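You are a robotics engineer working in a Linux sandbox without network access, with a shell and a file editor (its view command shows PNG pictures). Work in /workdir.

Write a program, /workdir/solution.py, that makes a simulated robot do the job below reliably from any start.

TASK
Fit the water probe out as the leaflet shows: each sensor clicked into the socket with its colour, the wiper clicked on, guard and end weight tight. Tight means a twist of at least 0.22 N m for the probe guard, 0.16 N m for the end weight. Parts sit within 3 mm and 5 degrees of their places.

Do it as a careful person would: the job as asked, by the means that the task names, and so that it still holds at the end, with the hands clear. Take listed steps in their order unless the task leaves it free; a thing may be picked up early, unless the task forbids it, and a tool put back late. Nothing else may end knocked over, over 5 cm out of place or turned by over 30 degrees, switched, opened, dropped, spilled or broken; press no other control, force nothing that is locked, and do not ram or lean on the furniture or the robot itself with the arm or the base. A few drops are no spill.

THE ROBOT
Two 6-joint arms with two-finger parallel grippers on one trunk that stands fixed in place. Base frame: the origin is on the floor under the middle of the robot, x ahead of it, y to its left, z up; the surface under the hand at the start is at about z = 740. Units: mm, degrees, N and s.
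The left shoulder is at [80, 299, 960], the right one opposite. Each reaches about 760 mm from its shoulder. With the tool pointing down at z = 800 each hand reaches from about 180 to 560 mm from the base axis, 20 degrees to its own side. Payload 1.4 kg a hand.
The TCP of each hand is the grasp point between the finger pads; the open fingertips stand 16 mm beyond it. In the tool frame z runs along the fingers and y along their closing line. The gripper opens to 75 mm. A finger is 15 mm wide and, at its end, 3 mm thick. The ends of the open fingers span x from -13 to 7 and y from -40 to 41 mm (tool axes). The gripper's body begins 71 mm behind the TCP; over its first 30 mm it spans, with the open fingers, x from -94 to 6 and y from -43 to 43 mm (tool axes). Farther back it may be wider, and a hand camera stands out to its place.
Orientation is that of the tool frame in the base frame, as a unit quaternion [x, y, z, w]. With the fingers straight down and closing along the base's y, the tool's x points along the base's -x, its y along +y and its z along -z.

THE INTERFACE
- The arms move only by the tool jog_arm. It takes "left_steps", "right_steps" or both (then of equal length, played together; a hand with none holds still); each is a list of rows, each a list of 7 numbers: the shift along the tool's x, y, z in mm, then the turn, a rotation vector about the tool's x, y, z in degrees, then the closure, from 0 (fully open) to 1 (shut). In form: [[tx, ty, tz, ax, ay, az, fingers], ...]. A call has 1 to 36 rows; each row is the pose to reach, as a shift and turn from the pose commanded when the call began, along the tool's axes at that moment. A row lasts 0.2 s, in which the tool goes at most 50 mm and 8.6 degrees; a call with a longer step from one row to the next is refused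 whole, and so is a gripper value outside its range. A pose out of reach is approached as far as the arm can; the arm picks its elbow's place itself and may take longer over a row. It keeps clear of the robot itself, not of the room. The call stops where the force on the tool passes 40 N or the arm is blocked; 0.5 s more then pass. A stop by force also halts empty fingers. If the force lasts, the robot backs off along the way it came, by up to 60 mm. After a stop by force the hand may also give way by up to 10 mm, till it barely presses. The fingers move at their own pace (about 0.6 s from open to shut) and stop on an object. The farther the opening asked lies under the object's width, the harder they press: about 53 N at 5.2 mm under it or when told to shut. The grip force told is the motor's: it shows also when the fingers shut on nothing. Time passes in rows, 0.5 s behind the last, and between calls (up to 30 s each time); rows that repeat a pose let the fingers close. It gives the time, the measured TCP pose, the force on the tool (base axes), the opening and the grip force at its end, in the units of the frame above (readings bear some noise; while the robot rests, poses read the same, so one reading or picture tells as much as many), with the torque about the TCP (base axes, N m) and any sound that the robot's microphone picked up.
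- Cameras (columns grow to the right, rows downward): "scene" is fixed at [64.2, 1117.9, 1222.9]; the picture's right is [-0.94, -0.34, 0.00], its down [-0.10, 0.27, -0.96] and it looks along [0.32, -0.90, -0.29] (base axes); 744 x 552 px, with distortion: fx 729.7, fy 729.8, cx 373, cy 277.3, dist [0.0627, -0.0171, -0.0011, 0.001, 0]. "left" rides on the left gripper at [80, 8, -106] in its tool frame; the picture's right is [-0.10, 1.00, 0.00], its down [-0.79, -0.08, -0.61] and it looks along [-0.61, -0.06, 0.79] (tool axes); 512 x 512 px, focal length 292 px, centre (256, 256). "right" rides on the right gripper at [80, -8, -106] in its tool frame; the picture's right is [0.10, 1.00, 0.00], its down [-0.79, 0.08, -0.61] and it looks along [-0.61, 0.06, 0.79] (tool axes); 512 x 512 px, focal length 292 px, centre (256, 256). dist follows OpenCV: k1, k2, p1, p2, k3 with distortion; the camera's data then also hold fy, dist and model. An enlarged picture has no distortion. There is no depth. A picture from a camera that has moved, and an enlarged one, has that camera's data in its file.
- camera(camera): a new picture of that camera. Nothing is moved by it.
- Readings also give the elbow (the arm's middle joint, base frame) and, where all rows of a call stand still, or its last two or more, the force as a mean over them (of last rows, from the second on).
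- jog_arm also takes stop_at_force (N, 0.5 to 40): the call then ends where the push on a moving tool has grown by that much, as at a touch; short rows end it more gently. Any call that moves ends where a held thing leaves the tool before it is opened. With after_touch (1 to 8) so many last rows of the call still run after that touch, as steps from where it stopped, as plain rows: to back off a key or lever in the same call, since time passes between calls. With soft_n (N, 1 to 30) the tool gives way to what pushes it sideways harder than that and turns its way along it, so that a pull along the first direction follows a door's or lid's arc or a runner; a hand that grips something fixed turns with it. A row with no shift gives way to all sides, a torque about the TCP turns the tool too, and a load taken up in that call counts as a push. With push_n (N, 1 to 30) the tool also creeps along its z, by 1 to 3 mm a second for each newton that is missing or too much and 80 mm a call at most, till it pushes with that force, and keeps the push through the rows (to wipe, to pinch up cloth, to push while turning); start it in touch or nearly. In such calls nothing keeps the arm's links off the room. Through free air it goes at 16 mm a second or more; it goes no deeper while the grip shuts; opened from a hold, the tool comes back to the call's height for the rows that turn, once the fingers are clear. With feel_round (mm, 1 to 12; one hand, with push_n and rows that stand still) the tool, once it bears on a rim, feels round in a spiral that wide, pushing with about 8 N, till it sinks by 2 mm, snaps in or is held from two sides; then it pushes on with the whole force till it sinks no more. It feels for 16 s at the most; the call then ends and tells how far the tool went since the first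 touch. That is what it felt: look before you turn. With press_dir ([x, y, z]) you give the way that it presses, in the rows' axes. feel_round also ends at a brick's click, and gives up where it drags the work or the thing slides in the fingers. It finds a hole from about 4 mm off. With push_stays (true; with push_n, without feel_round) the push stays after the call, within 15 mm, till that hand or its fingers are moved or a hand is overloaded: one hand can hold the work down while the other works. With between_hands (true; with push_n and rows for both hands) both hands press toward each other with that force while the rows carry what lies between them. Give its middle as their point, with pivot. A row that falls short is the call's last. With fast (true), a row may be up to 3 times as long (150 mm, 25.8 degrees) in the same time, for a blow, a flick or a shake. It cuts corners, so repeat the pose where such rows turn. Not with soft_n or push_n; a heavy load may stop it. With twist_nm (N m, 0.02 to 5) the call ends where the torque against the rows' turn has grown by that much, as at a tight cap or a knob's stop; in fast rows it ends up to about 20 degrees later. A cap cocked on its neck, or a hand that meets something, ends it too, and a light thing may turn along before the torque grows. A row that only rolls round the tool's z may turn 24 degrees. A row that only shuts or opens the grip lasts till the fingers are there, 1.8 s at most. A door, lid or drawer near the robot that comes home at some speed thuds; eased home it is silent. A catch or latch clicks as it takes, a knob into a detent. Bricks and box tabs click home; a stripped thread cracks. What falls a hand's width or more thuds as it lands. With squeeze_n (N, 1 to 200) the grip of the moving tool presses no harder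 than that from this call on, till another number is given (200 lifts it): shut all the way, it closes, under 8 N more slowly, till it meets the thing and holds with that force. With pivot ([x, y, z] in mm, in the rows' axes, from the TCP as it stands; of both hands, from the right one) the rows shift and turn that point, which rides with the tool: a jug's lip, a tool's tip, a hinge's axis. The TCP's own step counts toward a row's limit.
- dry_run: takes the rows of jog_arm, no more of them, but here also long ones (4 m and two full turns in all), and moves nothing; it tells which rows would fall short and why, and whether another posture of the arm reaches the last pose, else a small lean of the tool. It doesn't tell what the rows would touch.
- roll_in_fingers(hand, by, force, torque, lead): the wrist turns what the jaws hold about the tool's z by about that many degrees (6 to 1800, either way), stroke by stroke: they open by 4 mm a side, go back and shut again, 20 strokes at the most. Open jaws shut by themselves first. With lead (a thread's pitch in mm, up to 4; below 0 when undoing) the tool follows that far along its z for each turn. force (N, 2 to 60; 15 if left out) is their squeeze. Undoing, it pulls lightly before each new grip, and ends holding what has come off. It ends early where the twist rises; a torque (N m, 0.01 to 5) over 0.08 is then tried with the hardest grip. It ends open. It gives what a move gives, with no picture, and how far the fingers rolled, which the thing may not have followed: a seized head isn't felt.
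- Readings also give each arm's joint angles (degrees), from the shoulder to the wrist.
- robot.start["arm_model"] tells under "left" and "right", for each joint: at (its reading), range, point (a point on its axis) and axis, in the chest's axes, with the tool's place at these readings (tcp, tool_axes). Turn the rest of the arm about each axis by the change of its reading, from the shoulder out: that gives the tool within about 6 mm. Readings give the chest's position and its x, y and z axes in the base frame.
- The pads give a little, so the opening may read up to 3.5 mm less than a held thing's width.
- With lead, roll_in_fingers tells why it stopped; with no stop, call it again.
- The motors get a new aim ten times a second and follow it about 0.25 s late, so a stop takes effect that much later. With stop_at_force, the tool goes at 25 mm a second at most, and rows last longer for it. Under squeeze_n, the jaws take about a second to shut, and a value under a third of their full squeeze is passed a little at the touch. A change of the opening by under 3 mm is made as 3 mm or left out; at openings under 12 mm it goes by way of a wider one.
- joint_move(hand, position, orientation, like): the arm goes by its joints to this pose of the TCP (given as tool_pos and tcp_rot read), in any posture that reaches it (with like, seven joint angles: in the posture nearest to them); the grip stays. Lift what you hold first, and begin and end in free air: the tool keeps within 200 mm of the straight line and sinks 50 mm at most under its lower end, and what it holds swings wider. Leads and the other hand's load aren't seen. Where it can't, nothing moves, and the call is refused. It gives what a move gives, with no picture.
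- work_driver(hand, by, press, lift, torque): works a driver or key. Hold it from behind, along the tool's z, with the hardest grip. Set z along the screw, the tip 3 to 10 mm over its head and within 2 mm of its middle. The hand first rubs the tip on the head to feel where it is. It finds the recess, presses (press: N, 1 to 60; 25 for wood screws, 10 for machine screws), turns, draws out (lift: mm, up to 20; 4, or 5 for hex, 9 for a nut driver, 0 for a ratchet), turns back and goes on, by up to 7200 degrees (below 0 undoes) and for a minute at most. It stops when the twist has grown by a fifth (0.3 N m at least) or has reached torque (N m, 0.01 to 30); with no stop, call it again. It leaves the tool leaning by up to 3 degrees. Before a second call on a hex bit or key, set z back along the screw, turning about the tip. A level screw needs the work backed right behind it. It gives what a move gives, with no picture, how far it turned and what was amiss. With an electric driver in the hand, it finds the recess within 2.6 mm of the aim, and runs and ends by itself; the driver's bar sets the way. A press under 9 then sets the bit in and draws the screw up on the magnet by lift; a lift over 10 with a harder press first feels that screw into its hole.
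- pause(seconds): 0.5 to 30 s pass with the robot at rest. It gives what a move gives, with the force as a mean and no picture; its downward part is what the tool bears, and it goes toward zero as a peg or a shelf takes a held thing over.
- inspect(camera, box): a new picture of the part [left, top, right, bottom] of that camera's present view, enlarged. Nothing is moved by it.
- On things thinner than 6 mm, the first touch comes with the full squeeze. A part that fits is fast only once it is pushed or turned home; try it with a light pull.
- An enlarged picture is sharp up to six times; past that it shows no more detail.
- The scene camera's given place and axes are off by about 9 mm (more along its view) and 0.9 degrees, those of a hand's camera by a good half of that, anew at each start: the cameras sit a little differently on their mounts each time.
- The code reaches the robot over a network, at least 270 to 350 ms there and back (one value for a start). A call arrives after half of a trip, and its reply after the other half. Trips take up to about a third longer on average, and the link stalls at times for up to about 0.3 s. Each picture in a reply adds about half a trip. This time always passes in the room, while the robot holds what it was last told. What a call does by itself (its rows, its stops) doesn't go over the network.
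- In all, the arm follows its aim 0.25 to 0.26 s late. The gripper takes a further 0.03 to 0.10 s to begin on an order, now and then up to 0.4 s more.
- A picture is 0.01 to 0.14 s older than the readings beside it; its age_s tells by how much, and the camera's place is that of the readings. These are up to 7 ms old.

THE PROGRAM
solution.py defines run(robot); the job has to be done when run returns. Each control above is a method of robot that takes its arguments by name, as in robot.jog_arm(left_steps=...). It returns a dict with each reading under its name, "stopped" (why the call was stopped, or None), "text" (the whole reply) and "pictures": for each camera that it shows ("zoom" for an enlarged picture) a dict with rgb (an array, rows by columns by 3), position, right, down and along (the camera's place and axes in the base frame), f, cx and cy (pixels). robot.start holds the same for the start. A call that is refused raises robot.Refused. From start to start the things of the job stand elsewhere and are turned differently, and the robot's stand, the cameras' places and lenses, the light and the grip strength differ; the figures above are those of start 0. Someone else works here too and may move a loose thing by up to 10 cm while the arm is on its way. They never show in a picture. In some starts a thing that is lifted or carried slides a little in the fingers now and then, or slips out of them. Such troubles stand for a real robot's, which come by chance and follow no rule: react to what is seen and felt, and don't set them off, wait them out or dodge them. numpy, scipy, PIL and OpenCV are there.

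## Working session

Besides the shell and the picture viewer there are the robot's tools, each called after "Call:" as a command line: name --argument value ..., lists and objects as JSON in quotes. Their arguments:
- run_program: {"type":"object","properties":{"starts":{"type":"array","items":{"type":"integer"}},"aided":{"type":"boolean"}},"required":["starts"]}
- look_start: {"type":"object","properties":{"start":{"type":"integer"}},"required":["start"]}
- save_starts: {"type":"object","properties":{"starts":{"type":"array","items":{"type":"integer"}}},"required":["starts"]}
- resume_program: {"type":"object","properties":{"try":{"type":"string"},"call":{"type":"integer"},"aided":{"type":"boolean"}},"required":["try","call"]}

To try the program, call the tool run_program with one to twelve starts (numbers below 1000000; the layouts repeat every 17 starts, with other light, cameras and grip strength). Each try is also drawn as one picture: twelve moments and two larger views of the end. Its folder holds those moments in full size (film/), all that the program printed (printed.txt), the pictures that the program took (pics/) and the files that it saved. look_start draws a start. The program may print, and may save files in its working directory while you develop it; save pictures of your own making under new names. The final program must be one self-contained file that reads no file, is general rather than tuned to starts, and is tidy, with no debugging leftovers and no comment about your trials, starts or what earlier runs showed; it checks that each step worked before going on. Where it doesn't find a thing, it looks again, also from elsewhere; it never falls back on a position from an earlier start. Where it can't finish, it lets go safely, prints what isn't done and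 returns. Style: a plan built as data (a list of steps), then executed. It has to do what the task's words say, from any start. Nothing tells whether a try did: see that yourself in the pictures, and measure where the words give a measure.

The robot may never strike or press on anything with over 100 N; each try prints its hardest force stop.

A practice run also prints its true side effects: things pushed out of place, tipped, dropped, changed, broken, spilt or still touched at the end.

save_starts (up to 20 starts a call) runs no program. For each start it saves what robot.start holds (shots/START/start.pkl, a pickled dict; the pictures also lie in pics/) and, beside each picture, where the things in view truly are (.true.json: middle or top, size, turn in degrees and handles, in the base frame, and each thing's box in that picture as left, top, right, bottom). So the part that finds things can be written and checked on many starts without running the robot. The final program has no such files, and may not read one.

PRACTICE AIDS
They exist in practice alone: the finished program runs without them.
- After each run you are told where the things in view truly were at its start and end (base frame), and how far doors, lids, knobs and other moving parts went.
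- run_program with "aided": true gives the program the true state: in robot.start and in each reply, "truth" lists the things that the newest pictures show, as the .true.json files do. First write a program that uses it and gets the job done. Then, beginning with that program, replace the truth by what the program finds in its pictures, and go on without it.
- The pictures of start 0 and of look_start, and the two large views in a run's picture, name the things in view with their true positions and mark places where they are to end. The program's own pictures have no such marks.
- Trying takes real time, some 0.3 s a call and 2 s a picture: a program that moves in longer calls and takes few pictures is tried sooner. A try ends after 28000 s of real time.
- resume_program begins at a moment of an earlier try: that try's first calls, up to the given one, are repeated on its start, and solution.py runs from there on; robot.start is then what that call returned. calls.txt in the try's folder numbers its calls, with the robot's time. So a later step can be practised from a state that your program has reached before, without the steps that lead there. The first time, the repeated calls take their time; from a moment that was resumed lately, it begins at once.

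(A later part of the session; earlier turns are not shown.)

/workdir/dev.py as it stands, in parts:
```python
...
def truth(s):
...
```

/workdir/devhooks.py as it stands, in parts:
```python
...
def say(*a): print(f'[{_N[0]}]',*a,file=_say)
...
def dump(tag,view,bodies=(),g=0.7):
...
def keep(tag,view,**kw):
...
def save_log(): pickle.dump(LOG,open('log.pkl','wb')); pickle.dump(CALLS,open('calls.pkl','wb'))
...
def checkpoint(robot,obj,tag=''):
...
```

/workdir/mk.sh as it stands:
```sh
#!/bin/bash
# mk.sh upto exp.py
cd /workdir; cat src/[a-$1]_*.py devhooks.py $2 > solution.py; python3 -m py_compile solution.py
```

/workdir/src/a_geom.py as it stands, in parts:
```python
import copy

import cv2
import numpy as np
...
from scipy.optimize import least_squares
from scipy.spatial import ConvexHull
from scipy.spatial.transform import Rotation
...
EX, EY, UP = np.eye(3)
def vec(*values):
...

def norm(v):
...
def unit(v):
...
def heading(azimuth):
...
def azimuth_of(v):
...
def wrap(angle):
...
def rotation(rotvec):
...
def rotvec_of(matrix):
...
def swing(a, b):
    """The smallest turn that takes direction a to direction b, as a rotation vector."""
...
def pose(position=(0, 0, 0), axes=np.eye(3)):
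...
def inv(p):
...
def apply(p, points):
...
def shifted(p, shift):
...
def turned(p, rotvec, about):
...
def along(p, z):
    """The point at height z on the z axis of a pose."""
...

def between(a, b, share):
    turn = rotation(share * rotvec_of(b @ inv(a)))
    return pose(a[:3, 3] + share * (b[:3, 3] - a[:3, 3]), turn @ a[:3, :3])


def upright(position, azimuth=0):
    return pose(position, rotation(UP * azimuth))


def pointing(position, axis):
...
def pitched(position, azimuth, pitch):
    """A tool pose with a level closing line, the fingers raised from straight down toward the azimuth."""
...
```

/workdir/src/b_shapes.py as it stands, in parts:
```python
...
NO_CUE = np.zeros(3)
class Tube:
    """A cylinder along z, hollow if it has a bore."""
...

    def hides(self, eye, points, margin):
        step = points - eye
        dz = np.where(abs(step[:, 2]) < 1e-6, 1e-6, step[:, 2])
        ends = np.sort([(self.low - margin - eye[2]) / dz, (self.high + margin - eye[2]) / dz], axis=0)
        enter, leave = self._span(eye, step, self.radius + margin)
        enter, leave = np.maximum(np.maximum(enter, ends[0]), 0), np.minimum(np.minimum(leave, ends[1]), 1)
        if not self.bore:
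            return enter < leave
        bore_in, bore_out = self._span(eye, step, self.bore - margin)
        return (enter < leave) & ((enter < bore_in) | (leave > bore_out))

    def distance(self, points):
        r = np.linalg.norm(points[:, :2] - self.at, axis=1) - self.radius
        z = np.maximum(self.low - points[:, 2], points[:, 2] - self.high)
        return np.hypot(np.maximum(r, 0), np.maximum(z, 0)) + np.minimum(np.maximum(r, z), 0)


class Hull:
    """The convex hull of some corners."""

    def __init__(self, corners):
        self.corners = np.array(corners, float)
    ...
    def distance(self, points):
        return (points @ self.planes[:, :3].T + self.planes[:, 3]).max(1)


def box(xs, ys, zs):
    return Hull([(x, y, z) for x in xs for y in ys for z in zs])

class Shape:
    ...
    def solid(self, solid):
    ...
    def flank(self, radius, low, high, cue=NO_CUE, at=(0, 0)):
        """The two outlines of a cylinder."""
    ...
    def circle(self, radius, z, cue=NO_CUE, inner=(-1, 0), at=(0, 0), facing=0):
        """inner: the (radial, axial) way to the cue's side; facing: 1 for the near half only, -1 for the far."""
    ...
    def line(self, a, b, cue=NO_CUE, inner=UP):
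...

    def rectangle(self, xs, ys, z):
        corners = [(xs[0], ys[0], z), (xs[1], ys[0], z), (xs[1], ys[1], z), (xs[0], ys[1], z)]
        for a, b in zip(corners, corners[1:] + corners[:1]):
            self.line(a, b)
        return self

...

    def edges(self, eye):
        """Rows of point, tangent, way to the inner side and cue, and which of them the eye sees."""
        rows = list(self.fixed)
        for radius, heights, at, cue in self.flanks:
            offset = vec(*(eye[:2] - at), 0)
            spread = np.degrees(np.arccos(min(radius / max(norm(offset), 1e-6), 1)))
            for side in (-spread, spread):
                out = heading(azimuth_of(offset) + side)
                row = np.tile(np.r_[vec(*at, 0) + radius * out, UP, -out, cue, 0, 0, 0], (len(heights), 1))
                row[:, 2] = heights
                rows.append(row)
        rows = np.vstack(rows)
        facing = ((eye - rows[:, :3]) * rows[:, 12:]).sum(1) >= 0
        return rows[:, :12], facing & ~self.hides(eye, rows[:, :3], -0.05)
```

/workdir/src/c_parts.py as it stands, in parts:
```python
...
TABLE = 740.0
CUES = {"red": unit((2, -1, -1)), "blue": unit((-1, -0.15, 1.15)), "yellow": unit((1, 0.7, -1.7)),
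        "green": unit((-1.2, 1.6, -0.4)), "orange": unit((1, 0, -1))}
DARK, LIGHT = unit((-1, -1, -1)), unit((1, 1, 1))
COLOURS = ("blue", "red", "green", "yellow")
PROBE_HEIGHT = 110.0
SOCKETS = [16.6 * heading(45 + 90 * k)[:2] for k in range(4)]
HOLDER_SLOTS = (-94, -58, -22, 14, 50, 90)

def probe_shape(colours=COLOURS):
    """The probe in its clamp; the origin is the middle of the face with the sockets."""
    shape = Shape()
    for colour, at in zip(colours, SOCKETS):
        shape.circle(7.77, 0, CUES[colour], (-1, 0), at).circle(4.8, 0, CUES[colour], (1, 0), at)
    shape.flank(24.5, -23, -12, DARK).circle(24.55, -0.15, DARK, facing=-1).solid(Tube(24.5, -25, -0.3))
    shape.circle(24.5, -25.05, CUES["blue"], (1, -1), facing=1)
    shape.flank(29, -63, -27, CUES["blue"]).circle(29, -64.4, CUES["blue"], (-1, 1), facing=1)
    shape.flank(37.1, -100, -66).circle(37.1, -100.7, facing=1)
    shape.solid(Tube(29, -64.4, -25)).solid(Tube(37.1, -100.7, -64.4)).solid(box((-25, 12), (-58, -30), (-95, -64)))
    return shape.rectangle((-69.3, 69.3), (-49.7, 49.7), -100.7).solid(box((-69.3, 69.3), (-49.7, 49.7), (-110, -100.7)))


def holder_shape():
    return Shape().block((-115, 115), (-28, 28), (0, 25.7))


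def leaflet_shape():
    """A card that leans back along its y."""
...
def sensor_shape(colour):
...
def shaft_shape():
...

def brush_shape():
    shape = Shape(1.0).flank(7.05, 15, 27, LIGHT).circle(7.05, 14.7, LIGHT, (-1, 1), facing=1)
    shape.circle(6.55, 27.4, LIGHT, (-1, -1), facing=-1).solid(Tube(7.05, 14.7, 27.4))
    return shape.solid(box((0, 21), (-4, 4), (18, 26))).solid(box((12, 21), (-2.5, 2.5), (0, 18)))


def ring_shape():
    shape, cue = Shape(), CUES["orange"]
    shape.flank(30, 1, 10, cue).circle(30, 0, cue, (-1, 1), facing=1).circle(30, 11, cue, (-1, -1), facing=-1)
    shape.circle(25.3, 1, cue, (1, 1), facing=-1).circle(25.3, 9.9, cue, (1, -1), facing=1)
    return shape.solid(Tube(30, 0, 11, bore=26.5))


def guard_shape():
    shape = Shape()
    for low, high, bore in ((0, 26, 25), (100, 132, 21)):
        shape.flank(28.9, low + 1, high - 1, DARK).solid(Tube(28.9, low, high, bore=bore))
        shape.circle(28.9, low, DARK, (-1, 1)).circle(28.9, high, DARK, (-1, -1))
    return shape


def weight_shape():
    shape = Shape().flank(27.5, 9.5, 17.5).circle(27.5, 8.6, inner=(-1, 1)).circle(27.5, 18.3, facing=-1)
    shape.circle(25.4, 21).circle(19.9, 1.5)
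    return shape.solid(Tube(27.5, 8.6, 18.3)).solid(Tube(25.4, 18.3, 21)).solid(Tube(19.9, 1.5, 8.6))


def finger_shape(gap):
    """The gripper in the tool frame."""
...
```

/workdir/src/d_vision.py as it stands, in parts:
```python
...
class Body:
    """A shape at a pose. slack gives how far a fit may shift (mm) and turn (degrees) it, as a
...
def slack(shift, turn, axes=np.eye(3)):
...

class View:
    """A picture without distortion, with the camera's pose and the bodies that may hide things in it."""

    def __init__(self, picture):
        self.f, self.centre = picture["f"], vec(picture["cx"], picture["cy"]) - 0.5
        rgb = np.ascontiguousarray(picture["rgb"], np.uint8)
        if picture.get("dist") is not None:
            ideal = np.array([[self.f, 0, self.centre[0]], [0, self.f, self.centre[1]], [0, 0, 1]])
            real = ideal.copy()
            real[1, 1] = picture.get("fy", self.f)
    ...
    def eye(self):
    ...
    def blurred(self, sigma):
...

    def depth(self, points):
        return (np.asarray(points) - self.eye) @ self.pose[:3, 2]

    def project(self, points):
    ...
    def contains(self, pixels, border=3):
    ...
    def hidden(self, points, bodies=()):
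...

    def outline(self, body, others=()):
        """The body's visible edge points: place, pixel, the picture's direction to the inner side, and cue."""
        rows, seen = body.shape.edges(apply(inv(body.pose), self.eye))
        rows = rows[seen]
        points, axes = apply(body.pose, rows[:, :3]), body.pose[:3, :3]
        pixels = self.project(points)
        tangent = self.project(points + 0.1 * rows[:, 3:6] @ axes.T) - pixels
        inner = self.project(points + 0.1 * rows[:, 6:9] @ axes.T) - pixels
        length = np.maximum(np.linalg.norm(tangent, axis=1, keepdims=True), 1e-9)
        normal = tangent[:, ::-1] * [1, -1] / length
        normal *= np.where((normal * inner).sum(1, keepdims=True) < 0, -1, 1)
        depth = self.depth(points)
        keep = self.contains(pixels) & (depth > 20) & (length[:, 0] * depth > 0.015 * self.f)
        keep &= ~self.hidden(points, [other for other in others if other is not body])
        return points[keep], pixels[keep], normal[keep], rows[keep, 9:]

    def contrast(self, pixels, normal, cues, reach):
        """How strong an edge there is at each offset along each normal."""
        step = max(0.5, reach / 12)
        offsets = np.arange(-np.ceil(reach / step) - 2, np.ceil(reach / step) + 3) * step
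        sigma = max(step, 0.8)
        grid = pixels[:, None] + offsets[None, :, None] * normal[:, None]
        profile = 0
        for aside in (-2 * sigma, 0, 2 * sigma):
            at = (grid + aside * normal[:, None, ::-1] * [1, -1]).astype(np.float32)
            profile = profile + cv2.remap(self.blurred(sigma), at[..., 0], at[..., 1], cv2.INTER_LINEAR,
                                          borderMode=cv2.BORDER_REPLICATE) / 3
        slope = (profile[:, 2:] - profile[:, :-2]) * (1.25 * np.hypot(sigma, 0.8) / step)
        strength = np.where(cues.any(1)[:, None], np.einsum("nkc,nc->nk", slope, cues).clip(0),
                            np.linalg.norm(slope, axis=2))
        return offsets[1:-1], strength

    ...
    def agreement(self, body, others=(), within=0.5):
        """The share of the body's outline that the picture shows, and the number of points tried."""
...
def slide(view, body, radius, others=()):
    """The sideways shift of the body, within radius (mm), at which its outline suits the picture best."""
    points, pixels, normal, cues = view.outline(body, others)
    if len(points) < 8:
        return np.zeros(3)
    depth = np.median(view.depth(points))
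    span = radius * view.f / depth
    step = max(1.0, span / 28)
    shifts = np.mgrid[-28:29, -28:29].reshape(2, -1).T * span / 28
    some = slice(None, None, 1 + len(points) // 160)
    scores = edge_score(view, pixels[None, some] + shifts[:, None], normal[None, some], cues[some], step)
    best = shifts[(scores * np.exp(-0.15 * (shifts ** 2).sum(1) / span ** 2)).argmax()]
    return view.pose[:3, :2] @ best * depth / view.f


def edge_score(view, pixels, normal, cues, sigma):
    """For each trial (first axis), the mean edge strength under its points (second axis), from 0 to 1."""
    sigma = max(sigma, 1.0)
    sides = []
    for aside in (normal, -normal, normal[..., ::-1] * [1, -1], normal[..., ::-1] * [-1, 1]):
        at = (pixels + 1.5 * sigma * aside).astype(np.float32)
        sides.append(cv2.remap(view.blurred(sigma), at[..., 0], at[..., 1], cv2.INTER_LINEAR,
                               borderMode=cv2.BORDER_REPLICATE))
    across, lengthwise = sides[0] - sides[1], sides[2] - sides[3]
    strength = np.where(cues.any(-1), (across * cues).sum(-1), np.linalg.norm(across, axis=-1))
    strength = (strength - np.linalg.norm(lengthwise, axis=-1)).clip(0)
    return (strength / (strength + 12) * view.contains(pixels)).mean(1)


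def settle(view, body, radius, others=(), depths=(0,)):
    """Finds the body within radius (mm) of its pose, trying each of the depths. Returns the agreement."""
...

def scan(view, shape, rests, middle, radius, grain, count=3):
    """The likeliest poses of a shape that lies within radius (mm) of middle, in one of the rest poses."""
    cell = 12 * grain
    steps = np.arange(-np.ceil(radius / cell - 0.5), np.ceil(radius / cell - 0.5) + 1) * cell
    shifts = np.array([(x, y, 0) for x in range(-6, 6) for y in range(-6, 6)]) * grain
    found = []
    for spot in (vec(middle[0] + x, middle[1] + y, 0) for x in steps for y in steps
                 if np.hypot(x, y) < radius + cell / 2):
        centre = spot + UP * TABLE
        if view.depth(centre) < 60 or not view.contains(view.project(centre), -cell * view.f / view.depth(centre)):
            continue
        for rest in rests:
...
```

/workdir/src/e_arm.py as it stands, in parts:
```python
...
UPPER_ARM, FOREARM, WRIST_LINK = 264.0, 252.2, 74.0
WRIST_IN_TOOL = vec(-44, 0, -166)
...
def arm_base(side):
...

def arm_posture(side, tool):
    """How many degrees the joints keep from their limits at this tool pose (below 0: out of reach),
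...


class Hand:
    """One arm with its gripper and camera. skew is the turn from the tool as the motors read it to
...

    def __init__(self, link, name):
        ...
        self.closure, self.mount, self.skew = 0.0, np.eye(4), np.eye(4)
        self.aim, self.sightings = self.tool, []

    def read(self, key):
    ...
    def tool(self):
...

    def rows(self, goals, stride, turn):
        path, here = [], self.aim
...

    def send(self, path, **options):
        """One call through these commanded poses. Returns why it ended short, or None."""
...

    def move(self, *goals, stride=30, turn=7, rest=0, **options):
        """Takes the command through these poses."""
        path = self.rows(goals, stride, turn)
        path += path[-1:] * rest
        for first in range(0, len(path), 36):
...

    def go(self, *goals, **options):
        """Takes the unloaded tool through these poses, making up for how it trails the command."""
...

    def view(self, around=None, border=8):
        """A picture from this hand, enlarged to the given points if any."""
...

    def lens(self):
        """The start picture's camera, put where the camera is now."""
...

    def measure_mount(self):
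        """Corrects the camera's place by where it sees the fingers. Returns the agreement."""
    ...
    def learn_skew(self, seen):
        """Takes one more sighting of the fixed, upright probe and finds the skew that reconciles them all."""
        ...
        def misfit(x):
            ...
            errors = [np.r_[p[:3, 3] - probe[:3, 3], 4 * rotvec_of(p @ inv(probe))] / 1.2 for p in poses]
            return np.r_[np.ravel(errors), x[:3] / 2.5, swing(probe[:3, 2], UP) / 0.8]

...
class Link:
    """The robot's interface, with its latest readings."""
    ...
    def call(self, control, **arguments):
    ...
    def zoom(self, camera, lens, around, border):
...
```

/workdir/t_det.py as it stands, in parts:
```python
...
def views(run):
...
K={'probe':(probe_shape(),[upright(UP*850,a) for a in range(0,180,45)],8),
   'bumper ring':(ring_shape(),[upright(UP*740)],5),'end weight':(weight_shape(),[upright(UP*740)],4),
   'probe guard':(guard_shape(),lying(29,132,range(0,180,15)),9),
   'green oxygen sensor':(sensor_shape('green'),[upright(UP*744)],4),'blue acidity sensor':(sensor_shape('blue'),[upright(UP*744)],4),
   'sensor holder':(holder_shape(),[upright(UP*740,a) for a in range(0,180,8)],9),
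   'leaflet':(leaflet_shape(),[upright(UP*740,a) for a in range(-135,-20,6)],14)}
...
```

```bash
cd /workdir && python3 - <<'E'
# ---------------- geometry additions
s=open('src/a_geom.py').read()
s=s.replace('''def upright(position, azimuth=0):''','''def line_of(a, b, stride, turn):
    """Poses from a (left out) to b, in steps of no more than stride (mm) and turn (degrees)."""
    shift, rotvec = b[:3, 3] - a[:3, 3], rotvec_of(b @ inv(a))
    count = max(1, int(np.ceil(max(norm(shift) / stride, norm(rotvec) / turn))))
    return [pose(a[:3, 3] + share * shift, rotation(share * rotvec) @ a[:3, :3])
            for share in np.arange(1, count + 1) / count]


def upright(position, azimuth=0):''')
a=s.index('def between('); b=s.index('def line_of')
s=s[:a]+s[b:]
open('src/a_geom.py','w').write(s)

# ---------------- shapes: groups and skins
s=open('src/b_shapes.py').read()
s=s.replace('''        return np.hypot(np.maximum(r, 0), np.maximum(z, 0)) + np.minimum(np.maximum(r, z), 0)
''','''        return np.hypot(np.maximum(r, 0), np.maximum(z, 0)) + np.minimum(np.maximum(r, z), 0)

    def skin(self):
        return [vec(*self.at, z) + self.radius * heading(azimuth)
                for z in np.linspace(self.low, self.high, 2 + int((self.high - self.low) / 16))
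                for azimuth in range(0, 360, 30 if self.radius > 10 else 90)]
''')
s=s.replace('''        return (points @ self.planes[:, :3].T + self.planes[:, 3]).max(1)
''','''        return (points @ self.planes[:, :3].T + self.planes[:, 3]).max(1)

    def skin(self):
        return self.corners
''')
s=s.replace('''    def edges(self, eye):
        """Rows''','''    def skin(self):
        return np.vstack([solid.skin() for solid in self.solids])

    def edges(self, eye):
        """Rows''')
s+='''

class Group(Shape):
    """Shapes that are fixed to each other, each given with its pose."""

    def __init__(self, *members):
        self.members = members

    def hides(self, eye, points, margin):
        return np.any([shape.hides(apply(inv(at), eye), apply(inv(at), points), margin)
                       for shape, at in self.members], axis=0)

    def distance(self, points):
        return np.min([shape.distance(apply(inv(at), points)) for shape, at in self.members], axis=0)

    def skin(self):
        return np.vstack([apply(at, shape.skin()) for shape, at in self.members])

    def edges(self, eye):
        parts = []
        for shape, at in self.members:
            rows, seen = shape.edges(apply(inv(at), eye))
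            turn = at[:3, :3].T
            parts.append(np.hstack([apply(at, rows[:, :3]), rows[:, 3:6] @ turn, rows[:, 6:9] @ turn, rows[:, 9:]])[seen])
        rows = np.vstack(parts)
        return rows, ~self.hides(eye, rows[:, :3], -0.35)
'''
open('src/b_shapes.py','w').write(s)

# ---------------- vision: paint and scan
s=open('src/d_vision.py').read()
s=s.replace('''    def depth(self, points):''','''    def paint(self, cue):
        """For each pixel, from 0 to 1, whether it has the cue's colour, taking the table's as neutral."""
        tint = self.rgb / np.median(self.rgb[::4, ::4].reshape(-1, 3), axis=0).clip(20)
        level = tint.mean(2)
        if cue is DARK:
            return np.clip((0.78 - level) / 0.2, 0, 1).astype(np.float32)
        chroma = (tint - level[..., None]) / (level[..., None] + 0.15)
        amount = chroma @ cue
        pure = amount > 0.88 * np.linalg.norm(chroma, axis=2)
        return (pure * np.clip((amount - 0.15) / 0.15, 0, 1)).astype(np.float32)

    def depth(self, points):''')
a=s.index('def scan(')
s=s[:a]+'''def scan(view, shape, rests, middle, radius, grain, cue=None, count=3):
    """The likeliest poses, with their scores, of a shape that lies on the table within radius (mm) of middle,
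    in one of the rest poses. With a cue, only the outline of the patches of that colour counts."""
    cell = 12 * grain
    steps = np.arange(-np.ceil(radius / cell - 0.5), np.ceil(radius / cell - 0.5) + 1) * cell
    shifts = np.array([(x, y, 0) for x in range(-6, 6) for y in range(-6, 6)]) * grain
    paint = None if cue is None else cv2.GaussianBlur(view.paint(cue), (0, 0), 0.3 * grain * view.f / 500)
    found = []
    for spot in (vec(middle[0] + x, middle[1] + y, 0) for x in steps for y in steps
                 if np.hypot(x, y) < radius + cell / 2):
        centre = spot + UP * TABLE
        scale = view.f / max(view.depth(centre), 1)
        if view.depth(centre) < 60 or not view.contains(view.project(centre), -cell * scale):
            continue
        for rest in rests:
            at = shifted(rest, spot)
            rows, seen = shape.edges(apply(inv(at), view.eye))
            points, pixels, normal, cues = view.outline(Body(shape, at), whole=True)
            chosen = np.arange(len(points)) if cue is None else np.flatnonzero(cues @ cue > 0.99)
            chosen = chosen[::1 + len(chosen) // 56]
            if len(chosen) < 8:
                continue
            trials = view.project(points[chosen] + shifts[:, None])
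            if cue is None:
                values = edge_score(view, trials, normal[None, chosen], cues[chosen], 0.5 * grain * scale)
            else:
                aside = 0.6 * grain * scale * normal[chosen]
                inner = sample(paint, trials + aside) * view.contains(trials)
                if inner.max() < 0.3:
                    break
                values = inner - sample(paint, trials - aside) * view.contains(trials)
            best = values.mean(1).argmax()
            shown = ~view.hidden(points[chosen] + shifts[best])
            found.append((float((values[best] * shown).mean()), shifted(at, shifts[best])))
    best = []
    for score, at in sorted(found, key=lambda trial: -trial[0]):
        if len(best) < count and all(norm(at[:3, 3] - other[:3, 3]) > 4 * grain for _, other in best):
            best.append((score, at))
    return best
'''
s=s.replace("            rows, seen = shape.edges(apply(inv(at), view.eye))\n            points, pixels, normal, cues = view.outline(Body(shape, at), whole=True)","            points, _, normal, cues = view.outline(Body(shape, at), whole=True)")
s=s.replace('''    def outline(self, body, others=()):
        """The body's visible edge points: place, pixel, the picture's direction to the inner side, and cue."""''','''    def outline(self, body, others=(), whole=False):
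        """The body's visible edge points: place, pixel, the picture's direction to the inner side, and cue.
        whole keeps those too that are outside the picture or behind other things."""''')
s=s.replace('''        keep = self.contains(pixels) & (depth > 20) & (length[:, 0] * depth > 0.015 * self.f)
        keep &= ~self.hidden(points, [other for other in others if other is not body])
''','''        keep = (depth > 20) & (length[:, 0] * depth > 0.015 * self.f)
        if not whole:
            keep &= self.contains(pixels) & ~self.hidden(points, [other for other in others if other is not body])
''')
s=s.replace('''def edge_score(view, pixels, normal, cues, sigma):
    """For each trial (first axis), the mean edge strength under its points (second axis), from 0 to 1."""
    sigma = max(sigma, 1.0)
    sides = []
    for aside in (normal, -normal, normal[..., ::-1] * [1, -1], normal[..., ::-1] * [-1, 1]):
        at = (pixels + 1.5 * sigma * aside).astype(np.float32)
        sides.append(cv2.remap(view.blurred(sigma), at[..., 0], at[..., 1], cv2.INTER_LINEAR,
                               borderMode=cv2.BORDER_REPLICATE))
''','''def edge_score(view, pixels, normal, cues, sigma):
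    """The edge strength, from 0 to 1, for each trial (first axis) under each of its points (second axis)."""
    sigma = max(sigma, 1.0)
    sides = [sample(view.blurred(sigma), pixels + 1.5 * sigma * aside)
             for aside in (normal, -normal, normal[..., ::-1] * [1, -1], normal[..., ::-1] * [-1, 1])]
''')
s=s.replace("    return (strength / (strength + 12) * view.contains(pixels)).mean(1)","    return strength / (strength + 12) * view.contains(pixels)")
s=s.replace("cues[some], step)\n","cues[some], step).mean(1)\n")
s=s.replace('''        profile = 0
        for aside in (-2 * sigma, 0, 2 * sigma):
            at = (grid + aside * normal[:, None, ::-1] * [1, -1]).astype(np.float32)
            profile = profile + cv2.remap(self.blurred(sigma), at[..., 0], at[..., 1], cv2.INTER_LINEAR,
                                          borderMode=cv2.BORDER_REPLICATE) / 3
''','''        profile = np.mean([sample(self.blurred(sigma), grid + aside * normal[:, None, ::-1] * [1, -1])
                           for aside in (-2 * sigma, 0, 2 * sigma)], axis=0)
''')
s=s.replace('''class View:
''','''def sample(image, pixels):
    at = pixels.astype(np.float32)
    return cv2.remap(image, at[..., 0], at[..., 1], cv2.INTER_LINEAR, borderMode=cv2.BORDER_REPLICATE)


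class View:
''')
open('src/d_vision.py','w').write(s)

s=open('src/c_parts.py').read()
s=s.replace('''    return Shape().block((-115, 115), (-28, 28), (0, 25.7))''','''    return Shape().block((-115, 115), (-28, 28), (0, 25.7), DARK)''')
s=s.replace('''        shape.circle(28.9, low, DARK, (-1, 1)).circle(28.9, high, DARK, (-1, -1))
    return shape''','''        shape.circle(28.9, low, DARK, (-1, 1)).circle(28.9, high, DARK, (-1, -1))
    return shape''')
open('src/c_parts.py','w').write(s)
s=open('src/b_shapes.py').read()
a=s.index('    def rectangle'); b=s.index('    def hides(self, eye, points, margin):\n        hidden')
s=s[:a]+'''    def rectangle(self, xs, ys, z, cue=NO_CUE, middle=(0, 0, 0)):
        corners = [vec(xs[0], ys[0], z), vec(xs[1], ys[0], z), vec(xs[1], ys[1], z), vec(xs[0], ys[1], z)]
        for a, b in zip(corners, corners[1:] + corners[:1]):
            self.line(a, b, cue, unit(middle - (a + b) / 2))
        return self

    def block(self, xs, ys, zs, cue):
        middle = np.mean([xs, ys, zs], axis=1)
        for x in xs:
            for y in ys:
                self.line((x, y, zs[0]), (x, y, zs[1]), cue, unit(middle - (x, y, middle[2])))
        return self.rectangle(xs, ys, zs[0], cue, middle).rectangle(xs, ys, zs[1], cue, middle).solid(box(xs, ys, zs))

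'''+s[b:]
open('src/b_shapes.py','w').write(s)

s=open('src/e_arm.py').read()
a=s.index('    def rows(self'); b=s.index('    def send(self')
s=s[:a]+s[b:]
s=s.replace('''        path = self.rows(goals, stride, turn)
''','''        path = [step for a, b in zip((self.aim, *goals), goals) for step in line_of(a, b, stride, turn)]
''')
a=s.index('def arm_posture'); b=s.index('class Hand:')
s=s[:a]+'''def arm_posture(side, tools):
    """For each tool pose, how many degrees the joints keep from their limits (below 0: out of reach),
    and the places of shoulder, elbow, wrist pitch joint and wrist."""
    def dot(a, b):
        return (a * b).sum(1)

    tools = np.reshape(tools, (-1, 4, 4))
    wrist, fingers = tools[:, :3, :3] @ WRIST_IN_TOOL + tools[:, :3, 3], tools[:, :3, 2]
    out = (wrist - arm_base(side)) * (1, 1, 0)
    out /= np.linalg.norm(out, axis=1, keepdims=True)
    across = np.cross(UP, out)
    yaw = np.arcsin(dot(fingers, across).clip(-0.9999, 0.9999))
    link = (fingers - np.sin(yaw)[:, None] * across) / np.cos(yaw)[:, None]
    level_x = np.cross(across, link)
    roll = np.arctan2(dot(np.cross(level_x, tools[:, :3, 0]), fingers), dot(level_x, tools[:, :3, 0]))
    shoulder, joint = arm_base(side) + 20 * out, wrist - WRIST_LINK * link
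    span, rise = dot(joint - shoulder, out), (joint - shoulder)[:, 2]
    cosine = (span ** 2 + rise ** 2 - UPPER_ARM ** 2 - FOREARM ** 2) / (2 * UPPER_ARM * FOREARM)
    bend = np.arccos(cosine.clip(-1, 1))
    lean = np.arctan2(span, rise) - np.arctan2(FOREARM * np.sin(bend), UPPER_ARM + FOREARM * np.cos(bend))
    elbow = shoulder + UPPER_ARM * (out * np.sin(lean)[:, None] + UP * np.cos(lean)[:, None])
    pitch = np.arctan2(dot(link, out), link[:, 2]) - lean - bend
    azimuth, lean, bend, pitch, yaw, roll = np.degrees([np.arctan2(out[:, 1], out[:, 0]), lean, bend, pitch, yaw, roll])
    spare = np.min([120 - abs(azimuth), lean + 45, bend - 12, 150 - bend, 88 - abs(wrap(pitch - 13.76)),
                    80 - abs(yaw), 118 - abs(roll), 1000 * (1 - cosine) - 12], axis=0)
    return spare, (shoulder, elbow, joint, wrist)


'''+s[b:]
open('src/e_arm.py','w').write(s)
E
cat > t_det2.py <<'E'
from t_det import *
CU={'probe':CUES['blue'],'bumper ring':CUES['orange'],'probe guard':DARK,'sensor holder':DARK,'green oxygen sensor':CUES['green'],'blue acidity sensor':CUES['blue']}
K['probe']=(probe_shape(),[upright(UP*850,90)],8)
for s in map(int,sys.argv[2:]):
    V=views(f'009_start{s}'); T=truth(s)
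    for name in sys.argv[1].split(','):
        name=[k for k in K if name in k][0]
        shape,rests,grain=K[name]; t0=time.time(); res=[]
        for i,v in enumerate(V):
            for sc,at in scan(v,shape,rests,vec(500,100),550,grain,CU.get(name)):
                c=along(at,66 if 'guard' in name else 0)
                res.append((round(sc,2),i,c[:2].round().astype(int).tolist()))
        print(s,name,T[name]['centre'][:2] if name in T else '',round(time.time()-t0,1),sorted(res)[::-1][:7])
E
python3 t_det2.py probe,ring,guard,holder 0 1 3 14| cut -c1-300
```

```text
0 probe  0.9 [(0.58, 1, [516, 28]), (0.53, 0, [516, 28]), (0.49, 4, [500, 20]), (0.45, 3, [492, 12]), (0.26, 1, [428, 564]), (0.24, 2, [428, 564]), (0.17, 2, [412, 316])]
0 bumper ring [564.0, 150.0] 1.1 [(0.88, 0, [560, 170]), (0.83, 1, [560, 170]), (0.66, 3, [545, 150]), (0.65, 4, [560, 165]), (0.34, 1, [520, 640]), (0.3, 2, [520, 635]), (0.19, 2, [560, 165])]
0 probe guard [497.0, -343.0] 4.9 [(0.48, 5, [500, -332]), (0.47, 4, [482, -332]), (0.35, 3, [527, 37]), (0.35, 3, [347, 181]), (0.32, 0, [527, 19]), (0.31, 1, [572, -8]), (0.31, 0, [779, 10])]
0 sensor holder [382.0, 234.0] 7.5 [(0.53, 3, [365, 226]), (0.43, 1, [374, 244]), (0.41, 3, [383, 262]), (0.37, 3, [329, 154]), (0.37, 0, [545, 10]), (0.33, 4, [545, 46]), (0.33, 1, [545, 1])]
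1 probe  0.9 [(0.63, 4, [508, -84]), (0.49, 0, [492, -76]), (0.47, 3, [532, -68]), (0.4, 1, [476, -68]), (0.23, 3, [412, 428]), (0.22, 1, [436, 460]), (0.21, 2, [428, 452])]
1 bumper ring [406.0, -75.0] 1.0 [(0.77, 4, [405, -75]), (0.74, 0, [390, -55]), (0.72, 3, [420, -55]), (0.35, 2, [595, 535]), (0.33, 1, [610, 565]), (0.29, 1, [530, 520]), (0.28, 1, [375, -55])]
1 probe guard [328.0, -255.0] 4.8 [(0.42, 4, [536, -62]), (0.38, 0, [518, -98]), (0.38, 0, [311, -215]), (0.35, 4, [527, 10]), (0.34, 3, [887, -188]), (0.34, 0, [779, -152]), (0.32, 4, [824, -206])]
1 sensor holder  7.2 [(0.49, 0, [536, 181]), (0.4, 1, [509, 172]), (0.39, 0, [302, -206]), (0.37, 0, [518, -98]), (0.34, 4, [320, -224]), (0.33, 4, [536, -53]), (0.33, 3, [581, -35])]
3 probe  0.8 [(0.64, 1, [484, -20]), (0.54, 0, [492, -20]), (0.51, 4, [572, 4]), (0.47, 3, [548, 12]), (0.24, 1, [428, 508]), (0.22, 2, [428, 484]), (0.18, 0, [508, 252])]
3 bumper ring [357.0, -27.0] 1.0 [(0.76, 0, [345, -5]), (0.54, 4, [400, 10]), (0.52, 3, [380, 35]), (0.46, 1, [335, -10]), (0.36, 1, [525, 575]), (0.34, 1, [600, 625]), (0.3, 2, [585, 600])]
3 probe guard [627.0, -101.0] 4.5 [(0.36, 0, [788, -89]), (0.31, 1, [779, -98]), (0.3, 0, [428, -53]), (0.27, 1, [509, -44]), (0.27, 1, [437, 64]), (0.26, 3, [500, 172]), (0.26, 0, [1013, 289])]
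3 sensor holder [496.0, 163.0] 6.6 [(0.45, 0, [1076, 289]), (0.43, 0, [482, 181]), (0.38, 1, [464, 172]), (0.36, 0, [536, -35]), (0.34, 3, [959, -62]), (0.31, 3, [149, 145]), (0.3, 3, [149, 253])]
14 probe  0.8 [(0.5, 1, [420, 364]), (0.47, 3, [404, 380]), (0.43, 2, [412, 364]), (0.19, 1, [340, 572]), (0.16, 3, [340, 540]), (0.16, 2, [332, 564]), (0.16, 1, [372, 540])]
14 bumper ring [624.0, 99.0] 1.0 [(0.77, 4, [600, 110]), (0.73, 3, [610, 115]), (0.72, 1, [595, 100]), (0.67, 0, [615, 100]), (0.22, 3, [400, 645]), (0.17, 3, [425, 605]), (0.17, 1, [440, 560])]
14 probe guard [568.0, 272.0] 4.4 [(0.38, 1, [617, 550]), (0.38, 1, [545, 271]), (0.37, 0, [563, 271]), (0.33, 1, [428, 370]), (0.31, 3, [320, 514]), (0.29, 4, [437, -161]), (0.29, 2, [617, 541])]
14 sensor holder [394.0, 515.0] 6.5 [(0.34, 2, [383, 505]), (0.28, 4, [428, -116]), (0.27, 3, [437, 469]), (0.27, 3, [365, 523]), (0.27, 2, [653, 478]), (0.27, 1, [689, 505]), (0.27, 0, [599, 226])]
```

```bash
cd /workdir && python3 - <<'E'
s=open('src/d_vision.py').read()
s=s.replace('''            chosen = np.arange(len(points)) if cue is None else np.flatnonzero(cues @ cue > 0.99)
            chosen = chosen[::1 + len(chosen) // 56]
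''','''            chosen = np.ones(len(points), bool) if cue is None else cues @ cue > 0.99
            if cue is DARK:
                beyond = view.eye + 3 * (points - 3 * normal @ view.pose[:3, :2].T - view.eye)
                chosen &= ~shape.hides(apply(inv(at), view.eye), apply(inv(at), beyond), 0)
            chosen = np.flatnonzero(chosen)[::1 + chosen.sum() // 56]
''')
open('src/d_vision.py','w').write(s)

s=open('src/c_parts.py').read()
a=s.index('def probe_shape'); b=s.index('def holder_shape')
s=s[:a]+'''def probe_shape(turned_parts=True):
    """The probe in its clamp; the origin is the middle of the face with the sockets."""
    shape = Shape()
    shape.flank(24.5, -23, -12, DARK).circle(24.55, -0.15, DARK, facing=-1).solid(Tube(24.5, -25, -0.3))
    shape.circle(24.5, -25.05, CUES["blue"], (1, -1), facing=1)
    shape.flank(29, -63, -27, CUES["blue"]).circle(29, -64.4, CUES["blue"], (-1, 1), facing=1)
    shape.flank(37.1, -100, -66).circle(37.1, -100.7, facing=1)
    shape.solid(Tube(29, -64.4, -25)).solid(Tube(37.1, -100.7, -64.4))
    if turned_parts:
        for colour, at in SOCKETS.items():
            shape.circle(7.77, 0, CUES[colour], (-1, 0), at).circle(4.8, 0, CUES[colour], (1, 0), at)
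        shape.rectangle((-69.3, 69.3), (-49.7, 49.7), -100.7)
        shape.solid(box((-69.3, 69.3), (-49.7, 49.7), (-110, -100.7))).solid(box((-25, 12), (-58, -30), (-95, -64)))
    return shape


'''+s[b:]
s=s.replace('''SOCKETS = [16.6 * heading(45 + 90 * k)[:2] for k in range(4)]''','''SOCKETS = {colour: 16.6 * heading(45 + 90 * k)[:2] for k, colour in enumerate(COLOURS)}''')
a=s.index('def brush_shape'); b=s.index('def ring_shape')
s=s[:a]+'''def brush_shape():
    """A hub with an arm along x, under which the bristles hang."""
    shape = Shape(1.0).flank(7.05, 15.5, 26).circle(7.05, 14.7, inner=(-1, 1), facing=1)
    shape.circle(6.2, 28, facing=-1).solid(Tube(7.05, 14.7, 27.4))
    for y in (-4, 4):
        shape.line((8, y, 25), (21, y, 25)).line((21, y, 17), (21, y, 25))
    for y in (-2, 2):
        for x in (10, 20.5):
            shape.line((x, y, 1), (x, y, 16), DARK, np.sign(15 - x) * EX)
    return shape.solid(box((0, 21), (-4, 4), (17, 25))).solid(box((10, 20.5), (-2, 2), (0, 17)))


'''+s[b:]
a=s.index('def guard_shape'); b=s.index('def weight_shape')
s=s[:a]+'''def guard_shape():
    """Two bands joined by bars; the top one is the longer and has the narrower bore."""
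    shape = Shape().solid(Tube(28.9, 0, 100, bore=25)).solid(Tube(28.9, 100, 132, bore=21))
    for low, high in ((0, 26), (100, 132)):
        shape.flank(28.9, low + 1, high - 1, DARK)
        shape.circle(28.9, low, DARK, (-1, 1)).circle(28.9, high, DARK, (-1, -1))
    return shape


'''+s[b:]
open('src/c_parts.py','w').write(s)

s=open('src/e_arm.py').read()
s=s.replace('''    def lens(self):''','''    def wide_view(self):
        """The half of the picture that the fingers leave free, at twice the detail."""
        width, height = (int(x) for x in self.lens().size)
        halves = [self.link.call("inspect", camera=self.name, box=[left, 0, left + width // 2, height // 2])
                  ["pictures"]["zoom"] for left in (0, width // 2)]
        return self.placed(View({**halves[0], "rgb": np.hstack([half["rgb"] for half in halves])}))

    def placed(self, view):
        view.pose, view.blockers = self.lens().pose, [Body(finger_shape(self.gap), self.tool)]
        return view

    def lens(self):''')
a=s.index('    def view(self, around'); b=s.index('    def wide_view')
s=s[:a]+'''    def view(self, around, border=8):
        """A picture from this hand, enlarged to the given points."""
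        return self.placed(self.link.zoom(self.name, self.lens(), around, border))

'''+s[b:]
s=s.replace('''            return np.r_[np.ravel(errors), x[:3] / 2.5, swing(probe[:3, 2], UP) / 0.8]''','''            return np.r_[np.ravel(errors), x[:3] / 2.5, swing(probe[:3, 2], UP) / 0.8,
                         (probe[2, 3] - TABLE - PROBE_HEIGHT) / 4]''')
open('src/e_arm.py','w').write(s)
E
cat > src/f_room.py <<'E'


# ------------------------------------------------------------------ moving among the things

SAFE = 16.0


def hand_balls(gap):
    """Balls (x, y, z, radius) in the tool frame that cover the fingers, the gripper and its camera."""
    balls = []
    for z in (16, 10, 3, -4, -12, -22, -34, -48, -62):
        depth, thickness = 13 + 0.87 * (16 - z), np.interp(-z, (-16, 9, 62), (2.8, 6.8, 28))
        balls += [(x, side * (gap / 2 + y), z, 0) for x in np.linspace(6, 6 - depth, 3 + int(depth / 30))
                  for y in (0, thickness) for side in (-1, 1)]
    balls += [(x, y, z, 8) for x in np.linspace(2, -90, 5) for y in np.linspace(-42, 42, 5) for z in (-68, -98)]
    balls += [(x, 0, -132 + 0.2 * x, 13) for x in (10, 30, 50)]
    return np.array(balls + [(84, 0, -111, 25), (-44, 0, -130, 42), (-44, 0, -166, 46)], float)


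class Room:
    """What stands where, by name."""

    def __init__(self, things=()):
        self.things = dict(things)

    def others(self, *names):
        return [body for name, body in self.things.items() if name not in names]

    def but(self, *names):
        return Room({name: body for name, body in self.things.items() if name not in names})

    def clearance(self, hand, tools, gap, load=None):
        """For each tool pose: how far arm, hand and load (points in the tool frame) keep from the things,
        how far from the table, and the joints' spare degrees."""
        tools = np.reshape(tools, (-1, 4, 4))
        spare, (_, elbow, joint, wrist) = arm_posture(hand.side, tools)
        balls = hand_balls(gap)
        if load is not None:
            balls = np.vstack([balls, np.column_stack([load, np.zeros(len(load))])])
        arm = np.stack([(wrist + joint) / 2, *(joint + share * (elbow - joint) for share in (0, 0.2, 0.4, 0.6))], axis=1)
        points = np.hstack([balls[:, :3] @ tools[:, :3, :3].transpose(0, 2, 1) + tools[:, None, :3, 3], arm])
        radii = np.r_[balls[:, 3], np.full(arm.shape[1], 46)]
        room = np.full(points.shape[:2], 99.0)
        for body in self.things.values():
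            skin = apply(body.pose, body.shape.skin())
            near = ((points > skin.min(0) - 80) & (points < skin.max(0) + 80)).all(2) & (spare > 0)[:, None]
            if near.any():
                room[near] = np.minimum(room[near], body.shape.distance(apply(inv(body.pose), points[near])))
        return (room - radii).min(1), (points[..., 2] - radii).min(1) - TABLE, spare

    def ease(self, hand, tools, gap, load=None):
        """How comfortable each tool pose is; below 0 it cannot be taken."""
        room, height, spare = self.clearance(hand, tools, gap, load)
        worst = np.min([room - 1, height - 0.5, spare - 3], axis=0)
        return np.where(worst < 0, worst, 3 * np.minimum(room, 6) + 0.5 * np.minimum(spare, 25))

    def route(self, hand, goal, gap, load=None):
        """Poses that lead the tool to the goal in straight, free lines, or None."""
        ends = [hand.tool, goal]
        nodes = ends + [shifted(end, lift * UP - back * unit((end[:3, 3] - arm_base(hand.side)) * (1, 1, 0)))
                        for end in ends for lift, back in ((30, 0), (70, 0), (130, 0), (20, 60), (80, 80), (160, 90))]
        nodes += [pitched(arm_base(hand.side) + out * heading(azimuth) + rise * UP, azimuth, pitch)
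                  for azimuth in range(-60, 61, 30) for out, rise, pitch in ((300, -30, 20), (320, 110, 50))]
        room, height, spare = self.clearance(hand, nodes, gap, load)
        room = np.minimum(np.minimum(room, height), SAFE)
        usable = (room > room[:2].min() - 0.5) & (spare > 3)
        usable[:2] = True
        length = np.array([[norm(a[:3, 3] - b[:3, 3]) + 2 * norm(rotvec_of(a @ inv(b))) + 20 for b in nodes]
                           for a in nodes]) * np.outer(usable, usable)
        checked = set()
        while True:
            before = dijkstra(length, indices=1, return_predecessors=True)[1]
            chain = [0]
            while chain[-1] > 1 or len(chain) == 1:
                chain.append(before[chain[-1]])
            if chain[-1] < 0:
                return None
            for a, b in set(zip(chain, chain[1:])) - checked:
                path = line_of(nodes[a], nodes[b], 8, 3)
                ways = np.linalg.norm(np.array(path)[:, None, :3, 3] - np.array(nodes)[[a, b], :3, 3], axis=2)
                needed = np.minimum((room[[a, b]] + 0.15 * ways).min(1) - 1.5, SAFE - 1.5)
                free, above, slack_left = self.clearance(hand, path, gap, load)
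                if (np.minimum(free, above) < needed).any() or slack_left.min() < min(2, spare[a] - 1, spare[b] - 1):
                    length[a, b] = length[b, a] = 0
                checked.add((a, b))
            if all(length[a, b] for a, b in zip(chain, chain[1:])):
                return [nodes[k] for k in chain[1:]]
E
cat > src/g_kit.py <<'E'


# ------------------------------------------------------------------ the things and how they are handled

def standing(azimuths=(0,), height=0):
    return [upright(UP * (TABLE + height), azimuth) for azimuth in azimuths]


def lying(radius, length, step):
    return [pointing(UP * (TABLE + radius) - length / 2 * heading(azimuth), heading(azimuth))
            for azimuth in range(0, 180, step)]


class Kind:
    """A kind of thing. rests are its poses on the table, which a search tries every grain (mm) by the outline
    of its cue; sure is the share of its outline that a close picture has to show."""

    def __init__(self, shape, rests, grain, cue, sure, **handling):
        self.shape, self.rests, self.grain, self.cue, self.sure = shape, rests, grain, cue, sure
        self.middle = (shape.skin().min(0) + shape.skin().max(0)) / 2
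        self.__dict__.update(handling)


LEAFLET, HOLDER, PROBE = "leaflet", "sensor holder", "probe"
RING, SHAFT, BRUSH, GUARD, WEIGHT = "bumper ring", "wiper shaft", "wiper brush", "probe guard", "end weight"
SENSORS = [f"{colour} sensor" for colour in COLOURS]

KINDS = {
    PROBE: Kind(probe_shape(False), standing(height=PROBE_HEIGHT), 8, CUES["blue"], 0.6),
    LEAFLET: Kind(leaflet_shape(), standing(range(-150, -20, 5)), 12, None, 0.6),
    HOLDER: Kind(holder_shape(), standing(range(0, 180, 8)), 9, DARK, 0.6),
    RING: Kind(ring_shape(), standing(), 5, CUES["orange"], 0.6),
    GUARD: Kind(guard_shape(), lying(29, 132, 12) + standing(), 8, DARK, 0.6),
    WEIGHT: Kind(weight_shape(), standing(), 4, None, 0.6),
    SHAFT: Kind(shaft_shape(), lying(6, 102, 8), 4, None, 0.6),
    BRUSH: Kind(brush_shape(), [], 3, None, 0.6),
    **{name: Kind(sensor_shape(colour), lying(6, 78, 12), 4, CUES[colour], 0.6)
       for name, colour in zip(SENSORS, COLOURS)},
}
E
cat > src/h_look.py <<'E'


# ------------------------------------------------------------------ finding the things

class Trouble(Exception):
    """A step did not work out."""


def lookout(hand, turn):
    """A pose from which the hand's camera overlooks the table, turned outward by so many degrees."""
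    return pitched(arm_base(hand.side) + 210 * heading(turn * hand.side) + 115 * UP, turn * hand.side, 25)


def around(body, margin=0):
    skin = apply(body.pose, body.shape.skin())
    return np.vstack([skin + margin * way for way in (*np.eye(3), *-np.eye(3))])


def reversed_end_for_end(at, middle):
    return turned(at, 180 * at[:3, 0], apply(at, middle))


def put_to_rest(kind, at):
    """The pose nearest to this one in which the thing rests on the table."""
    rest = min(kind.rests, key=lambda rest: abs(abs(rest[2, 2]) - abs(at[2, 2])))
    axis = np.sign(at[2, 2]) * UP if rest[2, 2] > 0.5 else unit(at[:3, 2] * (1, 1, 0))
    at = turned(at, swing(at[:3, 2], axis), apply(at, kind.middle))
    return shifted(at, UP * (apply(rest, kind.middle) - apply(at, kind.middle))[2])


class Bench:
    """The two hands and what they know of the bench."""

    def __init__(self, robot):
        self.link, self.room = Link(robot), Room()
        self.hands, self.things = self.link.hands, self.room.things

    def travel(self, hand, goal, **options):
        """Takes the tool to the goal by a free way, after parking the other hand."""
        for other in self.hands:
            if other is not hand and norm(other.tool[:3, 3] - lookout(other, 50)[:3, 3]) > 20:
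                self.drive(other, lookout(other, 50))
        self.drive(hand, goal, **options)

    def drive(self, hand, goal, **options):
        load = None if hand.load is None else apply(hand.held, KINDS[hand.load].shape.skin())
        for _ in range(3):
            route = self.room.route(hand, goal, max(hand.gap, 75 * (1 - hand.closure)), load)
            if route is None:
                raise Trouble(f"the {hand.name} hand finds no free way")
            if not hand.go(*route, **options):
                return
        raise Trouble(f"the {hand.name} arm is held up")

    def overviews(self):
        """Pictures of the table from one lookout after another."""
        left, right = self.hands
        for hand, turn in ((left, -35), (left, 0), (right, -35), (right, 0), (left, 35), (right, 30),
                           (right, -60), (right, -18), (left, -60), (left, -18), (left, 18)):
            self.travel(hand, lookout(hand, turn))
            yield hand, hand.wide_view()

    def sight_probe(self, hand, radius, depths=(0,)):
        """Looks at the probe, which also shows how the hand truly points."""
        probe = self.things[PROBE]
        seen = Body(probe.shape, probe.pose, slack(radius, radius / 6))
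        view = hand.view(around(Body(KINDS[PROBE].shape, probe.pose), radius / 2))
        view.blockers += self.room.others(PROBE)
        score = settle(view, seen, radius, depths=depths)
        dump("probe", view, [seen]); say("probe", round(score, 2), seen.pose[:3, 3])  # DEV
        if score > 0.6:
            at = hand.learn_skew(seen.pose)
            probe.pose = upright((*at[:2, 3], TABLE + PROBE_HEIGHT), azimuth_of(at[:3, 0]))
            say("skew", rotvec_of(hand.skew), at[:3, 3], azimuth_of(at[:3, 0]))  # DEV
        return score > 0.6

    def find_probe(self):
        kind, shape = KINDS[PROBE], probe_shape()
        for hand, wide in self.overviews():
            for score, at in scan(wide, kind.shape, kind.rests, (450, 100), 600, kind.grain, kind.cue):
                if score < 0.25:
                    break
                body = Body(kind.shape, at, slack(25, 4))
                view = hand.view(around(body, 25))
                settle(view, body, 25, depths=(-45, -30, -15, 0, 15, 30, 45))
                trials = [Body(shape, body.pose @ upright((0, 0, 0), turn), slack(4, 5)) for turn in range(0, 360, 8)]
                body = max(trials, key=lambda trial: view.agreement(trial, within=1.2)[0])
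                score = settle(view, body, 4)
                dump("find", view, [body]); say("find probe", round(score, 2), body.pose[:3, 3])  # DEV
                if score > 0.7:
                    at = hand.learn_skew(body.pose)
                    self.things[PROBE] = Body(shape, upright((*at[:2, 3], TABLE + PROBE_HEIGHT), azimuth_of(at[:3, 0])))
                    return
        raise Trouble("the probe is not to be seen")

    def get_bearings(self):
        """Finds the probe, and by it and by the fingers how each hand and its camera truly sit."""
        for hand in self.hands:
            for turn in (0, 25, -25, 50):
                self.drive(hand, lookout(hand, turn))
                if hand.measure_mount() > 0.6:
                    break
        self.find_probe()
        for hand in self.hands:
            for turn, pitch, back in ((0, 30, 110), (-35, 55, 30), (35, 55, 30)):
                top = self.things[PROBE].pose[:3, 3]
                azimuth = azimuth_of(top - arm_base(hand.side)) + turn
                poses = [pitched(top + 90 * UP - (back + more) * heading(azimuth), azimuth, pitch - more / 8)
                         for more in range(0, 200, 20)]
                easy = self.room.ease(hand, poses, 75) > 22
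                if easy.any():
                    self.travel(hand, poses[easy.argmax()])
                    self.sight_probe(hand, 12 if len(hand.sightings) > 1 else 40, (-20, 0, 20))

    def confirm(self, hand, name, at):
        """Looks closely at a place where a thing may be. Returns the agreement and the pose."""
        kind = KINDS[name]
        view = hand.view(around(Body(kind.shape, at), 2 * kind.grain))
        view.blockers += self.room.others(name)
        ways = [at, reversed_end_for_end(at, kind.middle)] if at[2, 2] < 0.5 else [at]
        trials = []
        for way in ways:
            body = Body(kind.shape, way, slack((10, 10, 6), (1, 1, 8)))
            settle(view, body, 2.5 * kind.grain, depths=(-10, 0, 10))
            share, count = view.agreement(body)
            whole = len(view.outline(body, whole=True)[0])
            trials.append((share * min(1, 1.6 * count / max(whole, 1)), body))
        score, body = max(trials, key=lambda trial: trial[0])
        dump(name.split()[-1], view, [body]); keep("confirm", view, name=name, at=at, pose=body.pose, score=score, tool=hand.tool) if 0 else None  # DEV
        say("confirm", name, [round(t[0], 2) for t in trials], apply(body.pose, kind.middle), azimuth_of(body.pose[:3, 2 if at[2, 2] < .5 else 0]))  # DEV
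        return score, body.pose

    def search(self, names):
        """Looks over the table till these things are found."""
        for name in names:
            self.things.pop(name, None)
        for hand, wide in self.overviews():
            keep("wide", wide, tool=hand.tool, probe=self.things[PROBE].pose)  # DEV
            for name in (name for name in names if name not in self.things):
                kind = KINDS[name]
                wide.blockers[1:] = self.room.others()
                for score, at in scan(wide, kind.shape, kind.rests, self.things[PROBE].pose[:3, 3], 480,
                                      kind.grain, kind.cue):
                    say("scan", name, round(score, 2), apply(at, kind.middle))  # DEV
                    if score > 0.3:
                        score, at = self.confirm(hand, name, at)
                        if score > kind.sure:
                            self.things[name] = Body(kind.shape, put_to_rest(kind, at))
                            break
            if all(name in self.things for name in names):
                return
E
python3 - <<'E'
s=open('/workdir/src/a_geom.py').read()
s=s.replace("from scipy.spatial import ConvexHull","from scipy.sparse.csgraph import dijkstra\nfrom scipy.spatial import ConvexHull")
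open('/workdir/src/a_geom.py','w').write(s)
s=open('/workdir/src/e_arm.py').read()
s=s.replace("        self.aim, self.sightings = self.tool, []","        self.aim, self.sightings, self.load, self.held = self.tool, [], None, None")
open('/workdir/src/e_arm.py','w').write(s)
s=open('/workdir/src/b_shapes.py').read()
s=s.replace('''    def skin(self):
        return np.vstack([solid.skin() for solid in self.solids])''','''    @functools.cache
    def skin(self):
        return np.vstack([solid.skin() for solid in self.solids])''').replace('''    def skin(self):
        return np.vstack([apply(at''','''    @functools.cache
    def skin(self):
        return np.vstack([apply(at''')
open('/workdir/src/b_shapes.py','w').write(s)
s=open('/workdir/src/a_geom.py').read()
s=s.replace("import copy\n","import copy\nimport functools\n")
open('/workdir/src/a_geom.py','w').write(s)
E
cat > exp8.py <<'E'

def run(robot):
    B=Bench(robot)
    try:
        t0=_time.process_time()
        B.get_bearings(); say('cpu',_time.process_time()-t0)
        checkpoint(robot,B)
        B.search([LEAFLET,RING,HOLDER,GUARD,WEIGHT]); say('cpu',_time.process_time()-t0)
        checkpoint(robot,B)
        for n,b in B.things.items(): say('FOUND',n,apply(b.pose,KINDS[n].middle),round(azimuth_of(b.pose[:3, 2 if b.pose[2, 2] < .5 else 0])))
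    except Exception: say(traceback.format_exc())
    save_log()
E
./mk.sh h exp8.py; python3 --version
```

```text
Python 3.13.15
```

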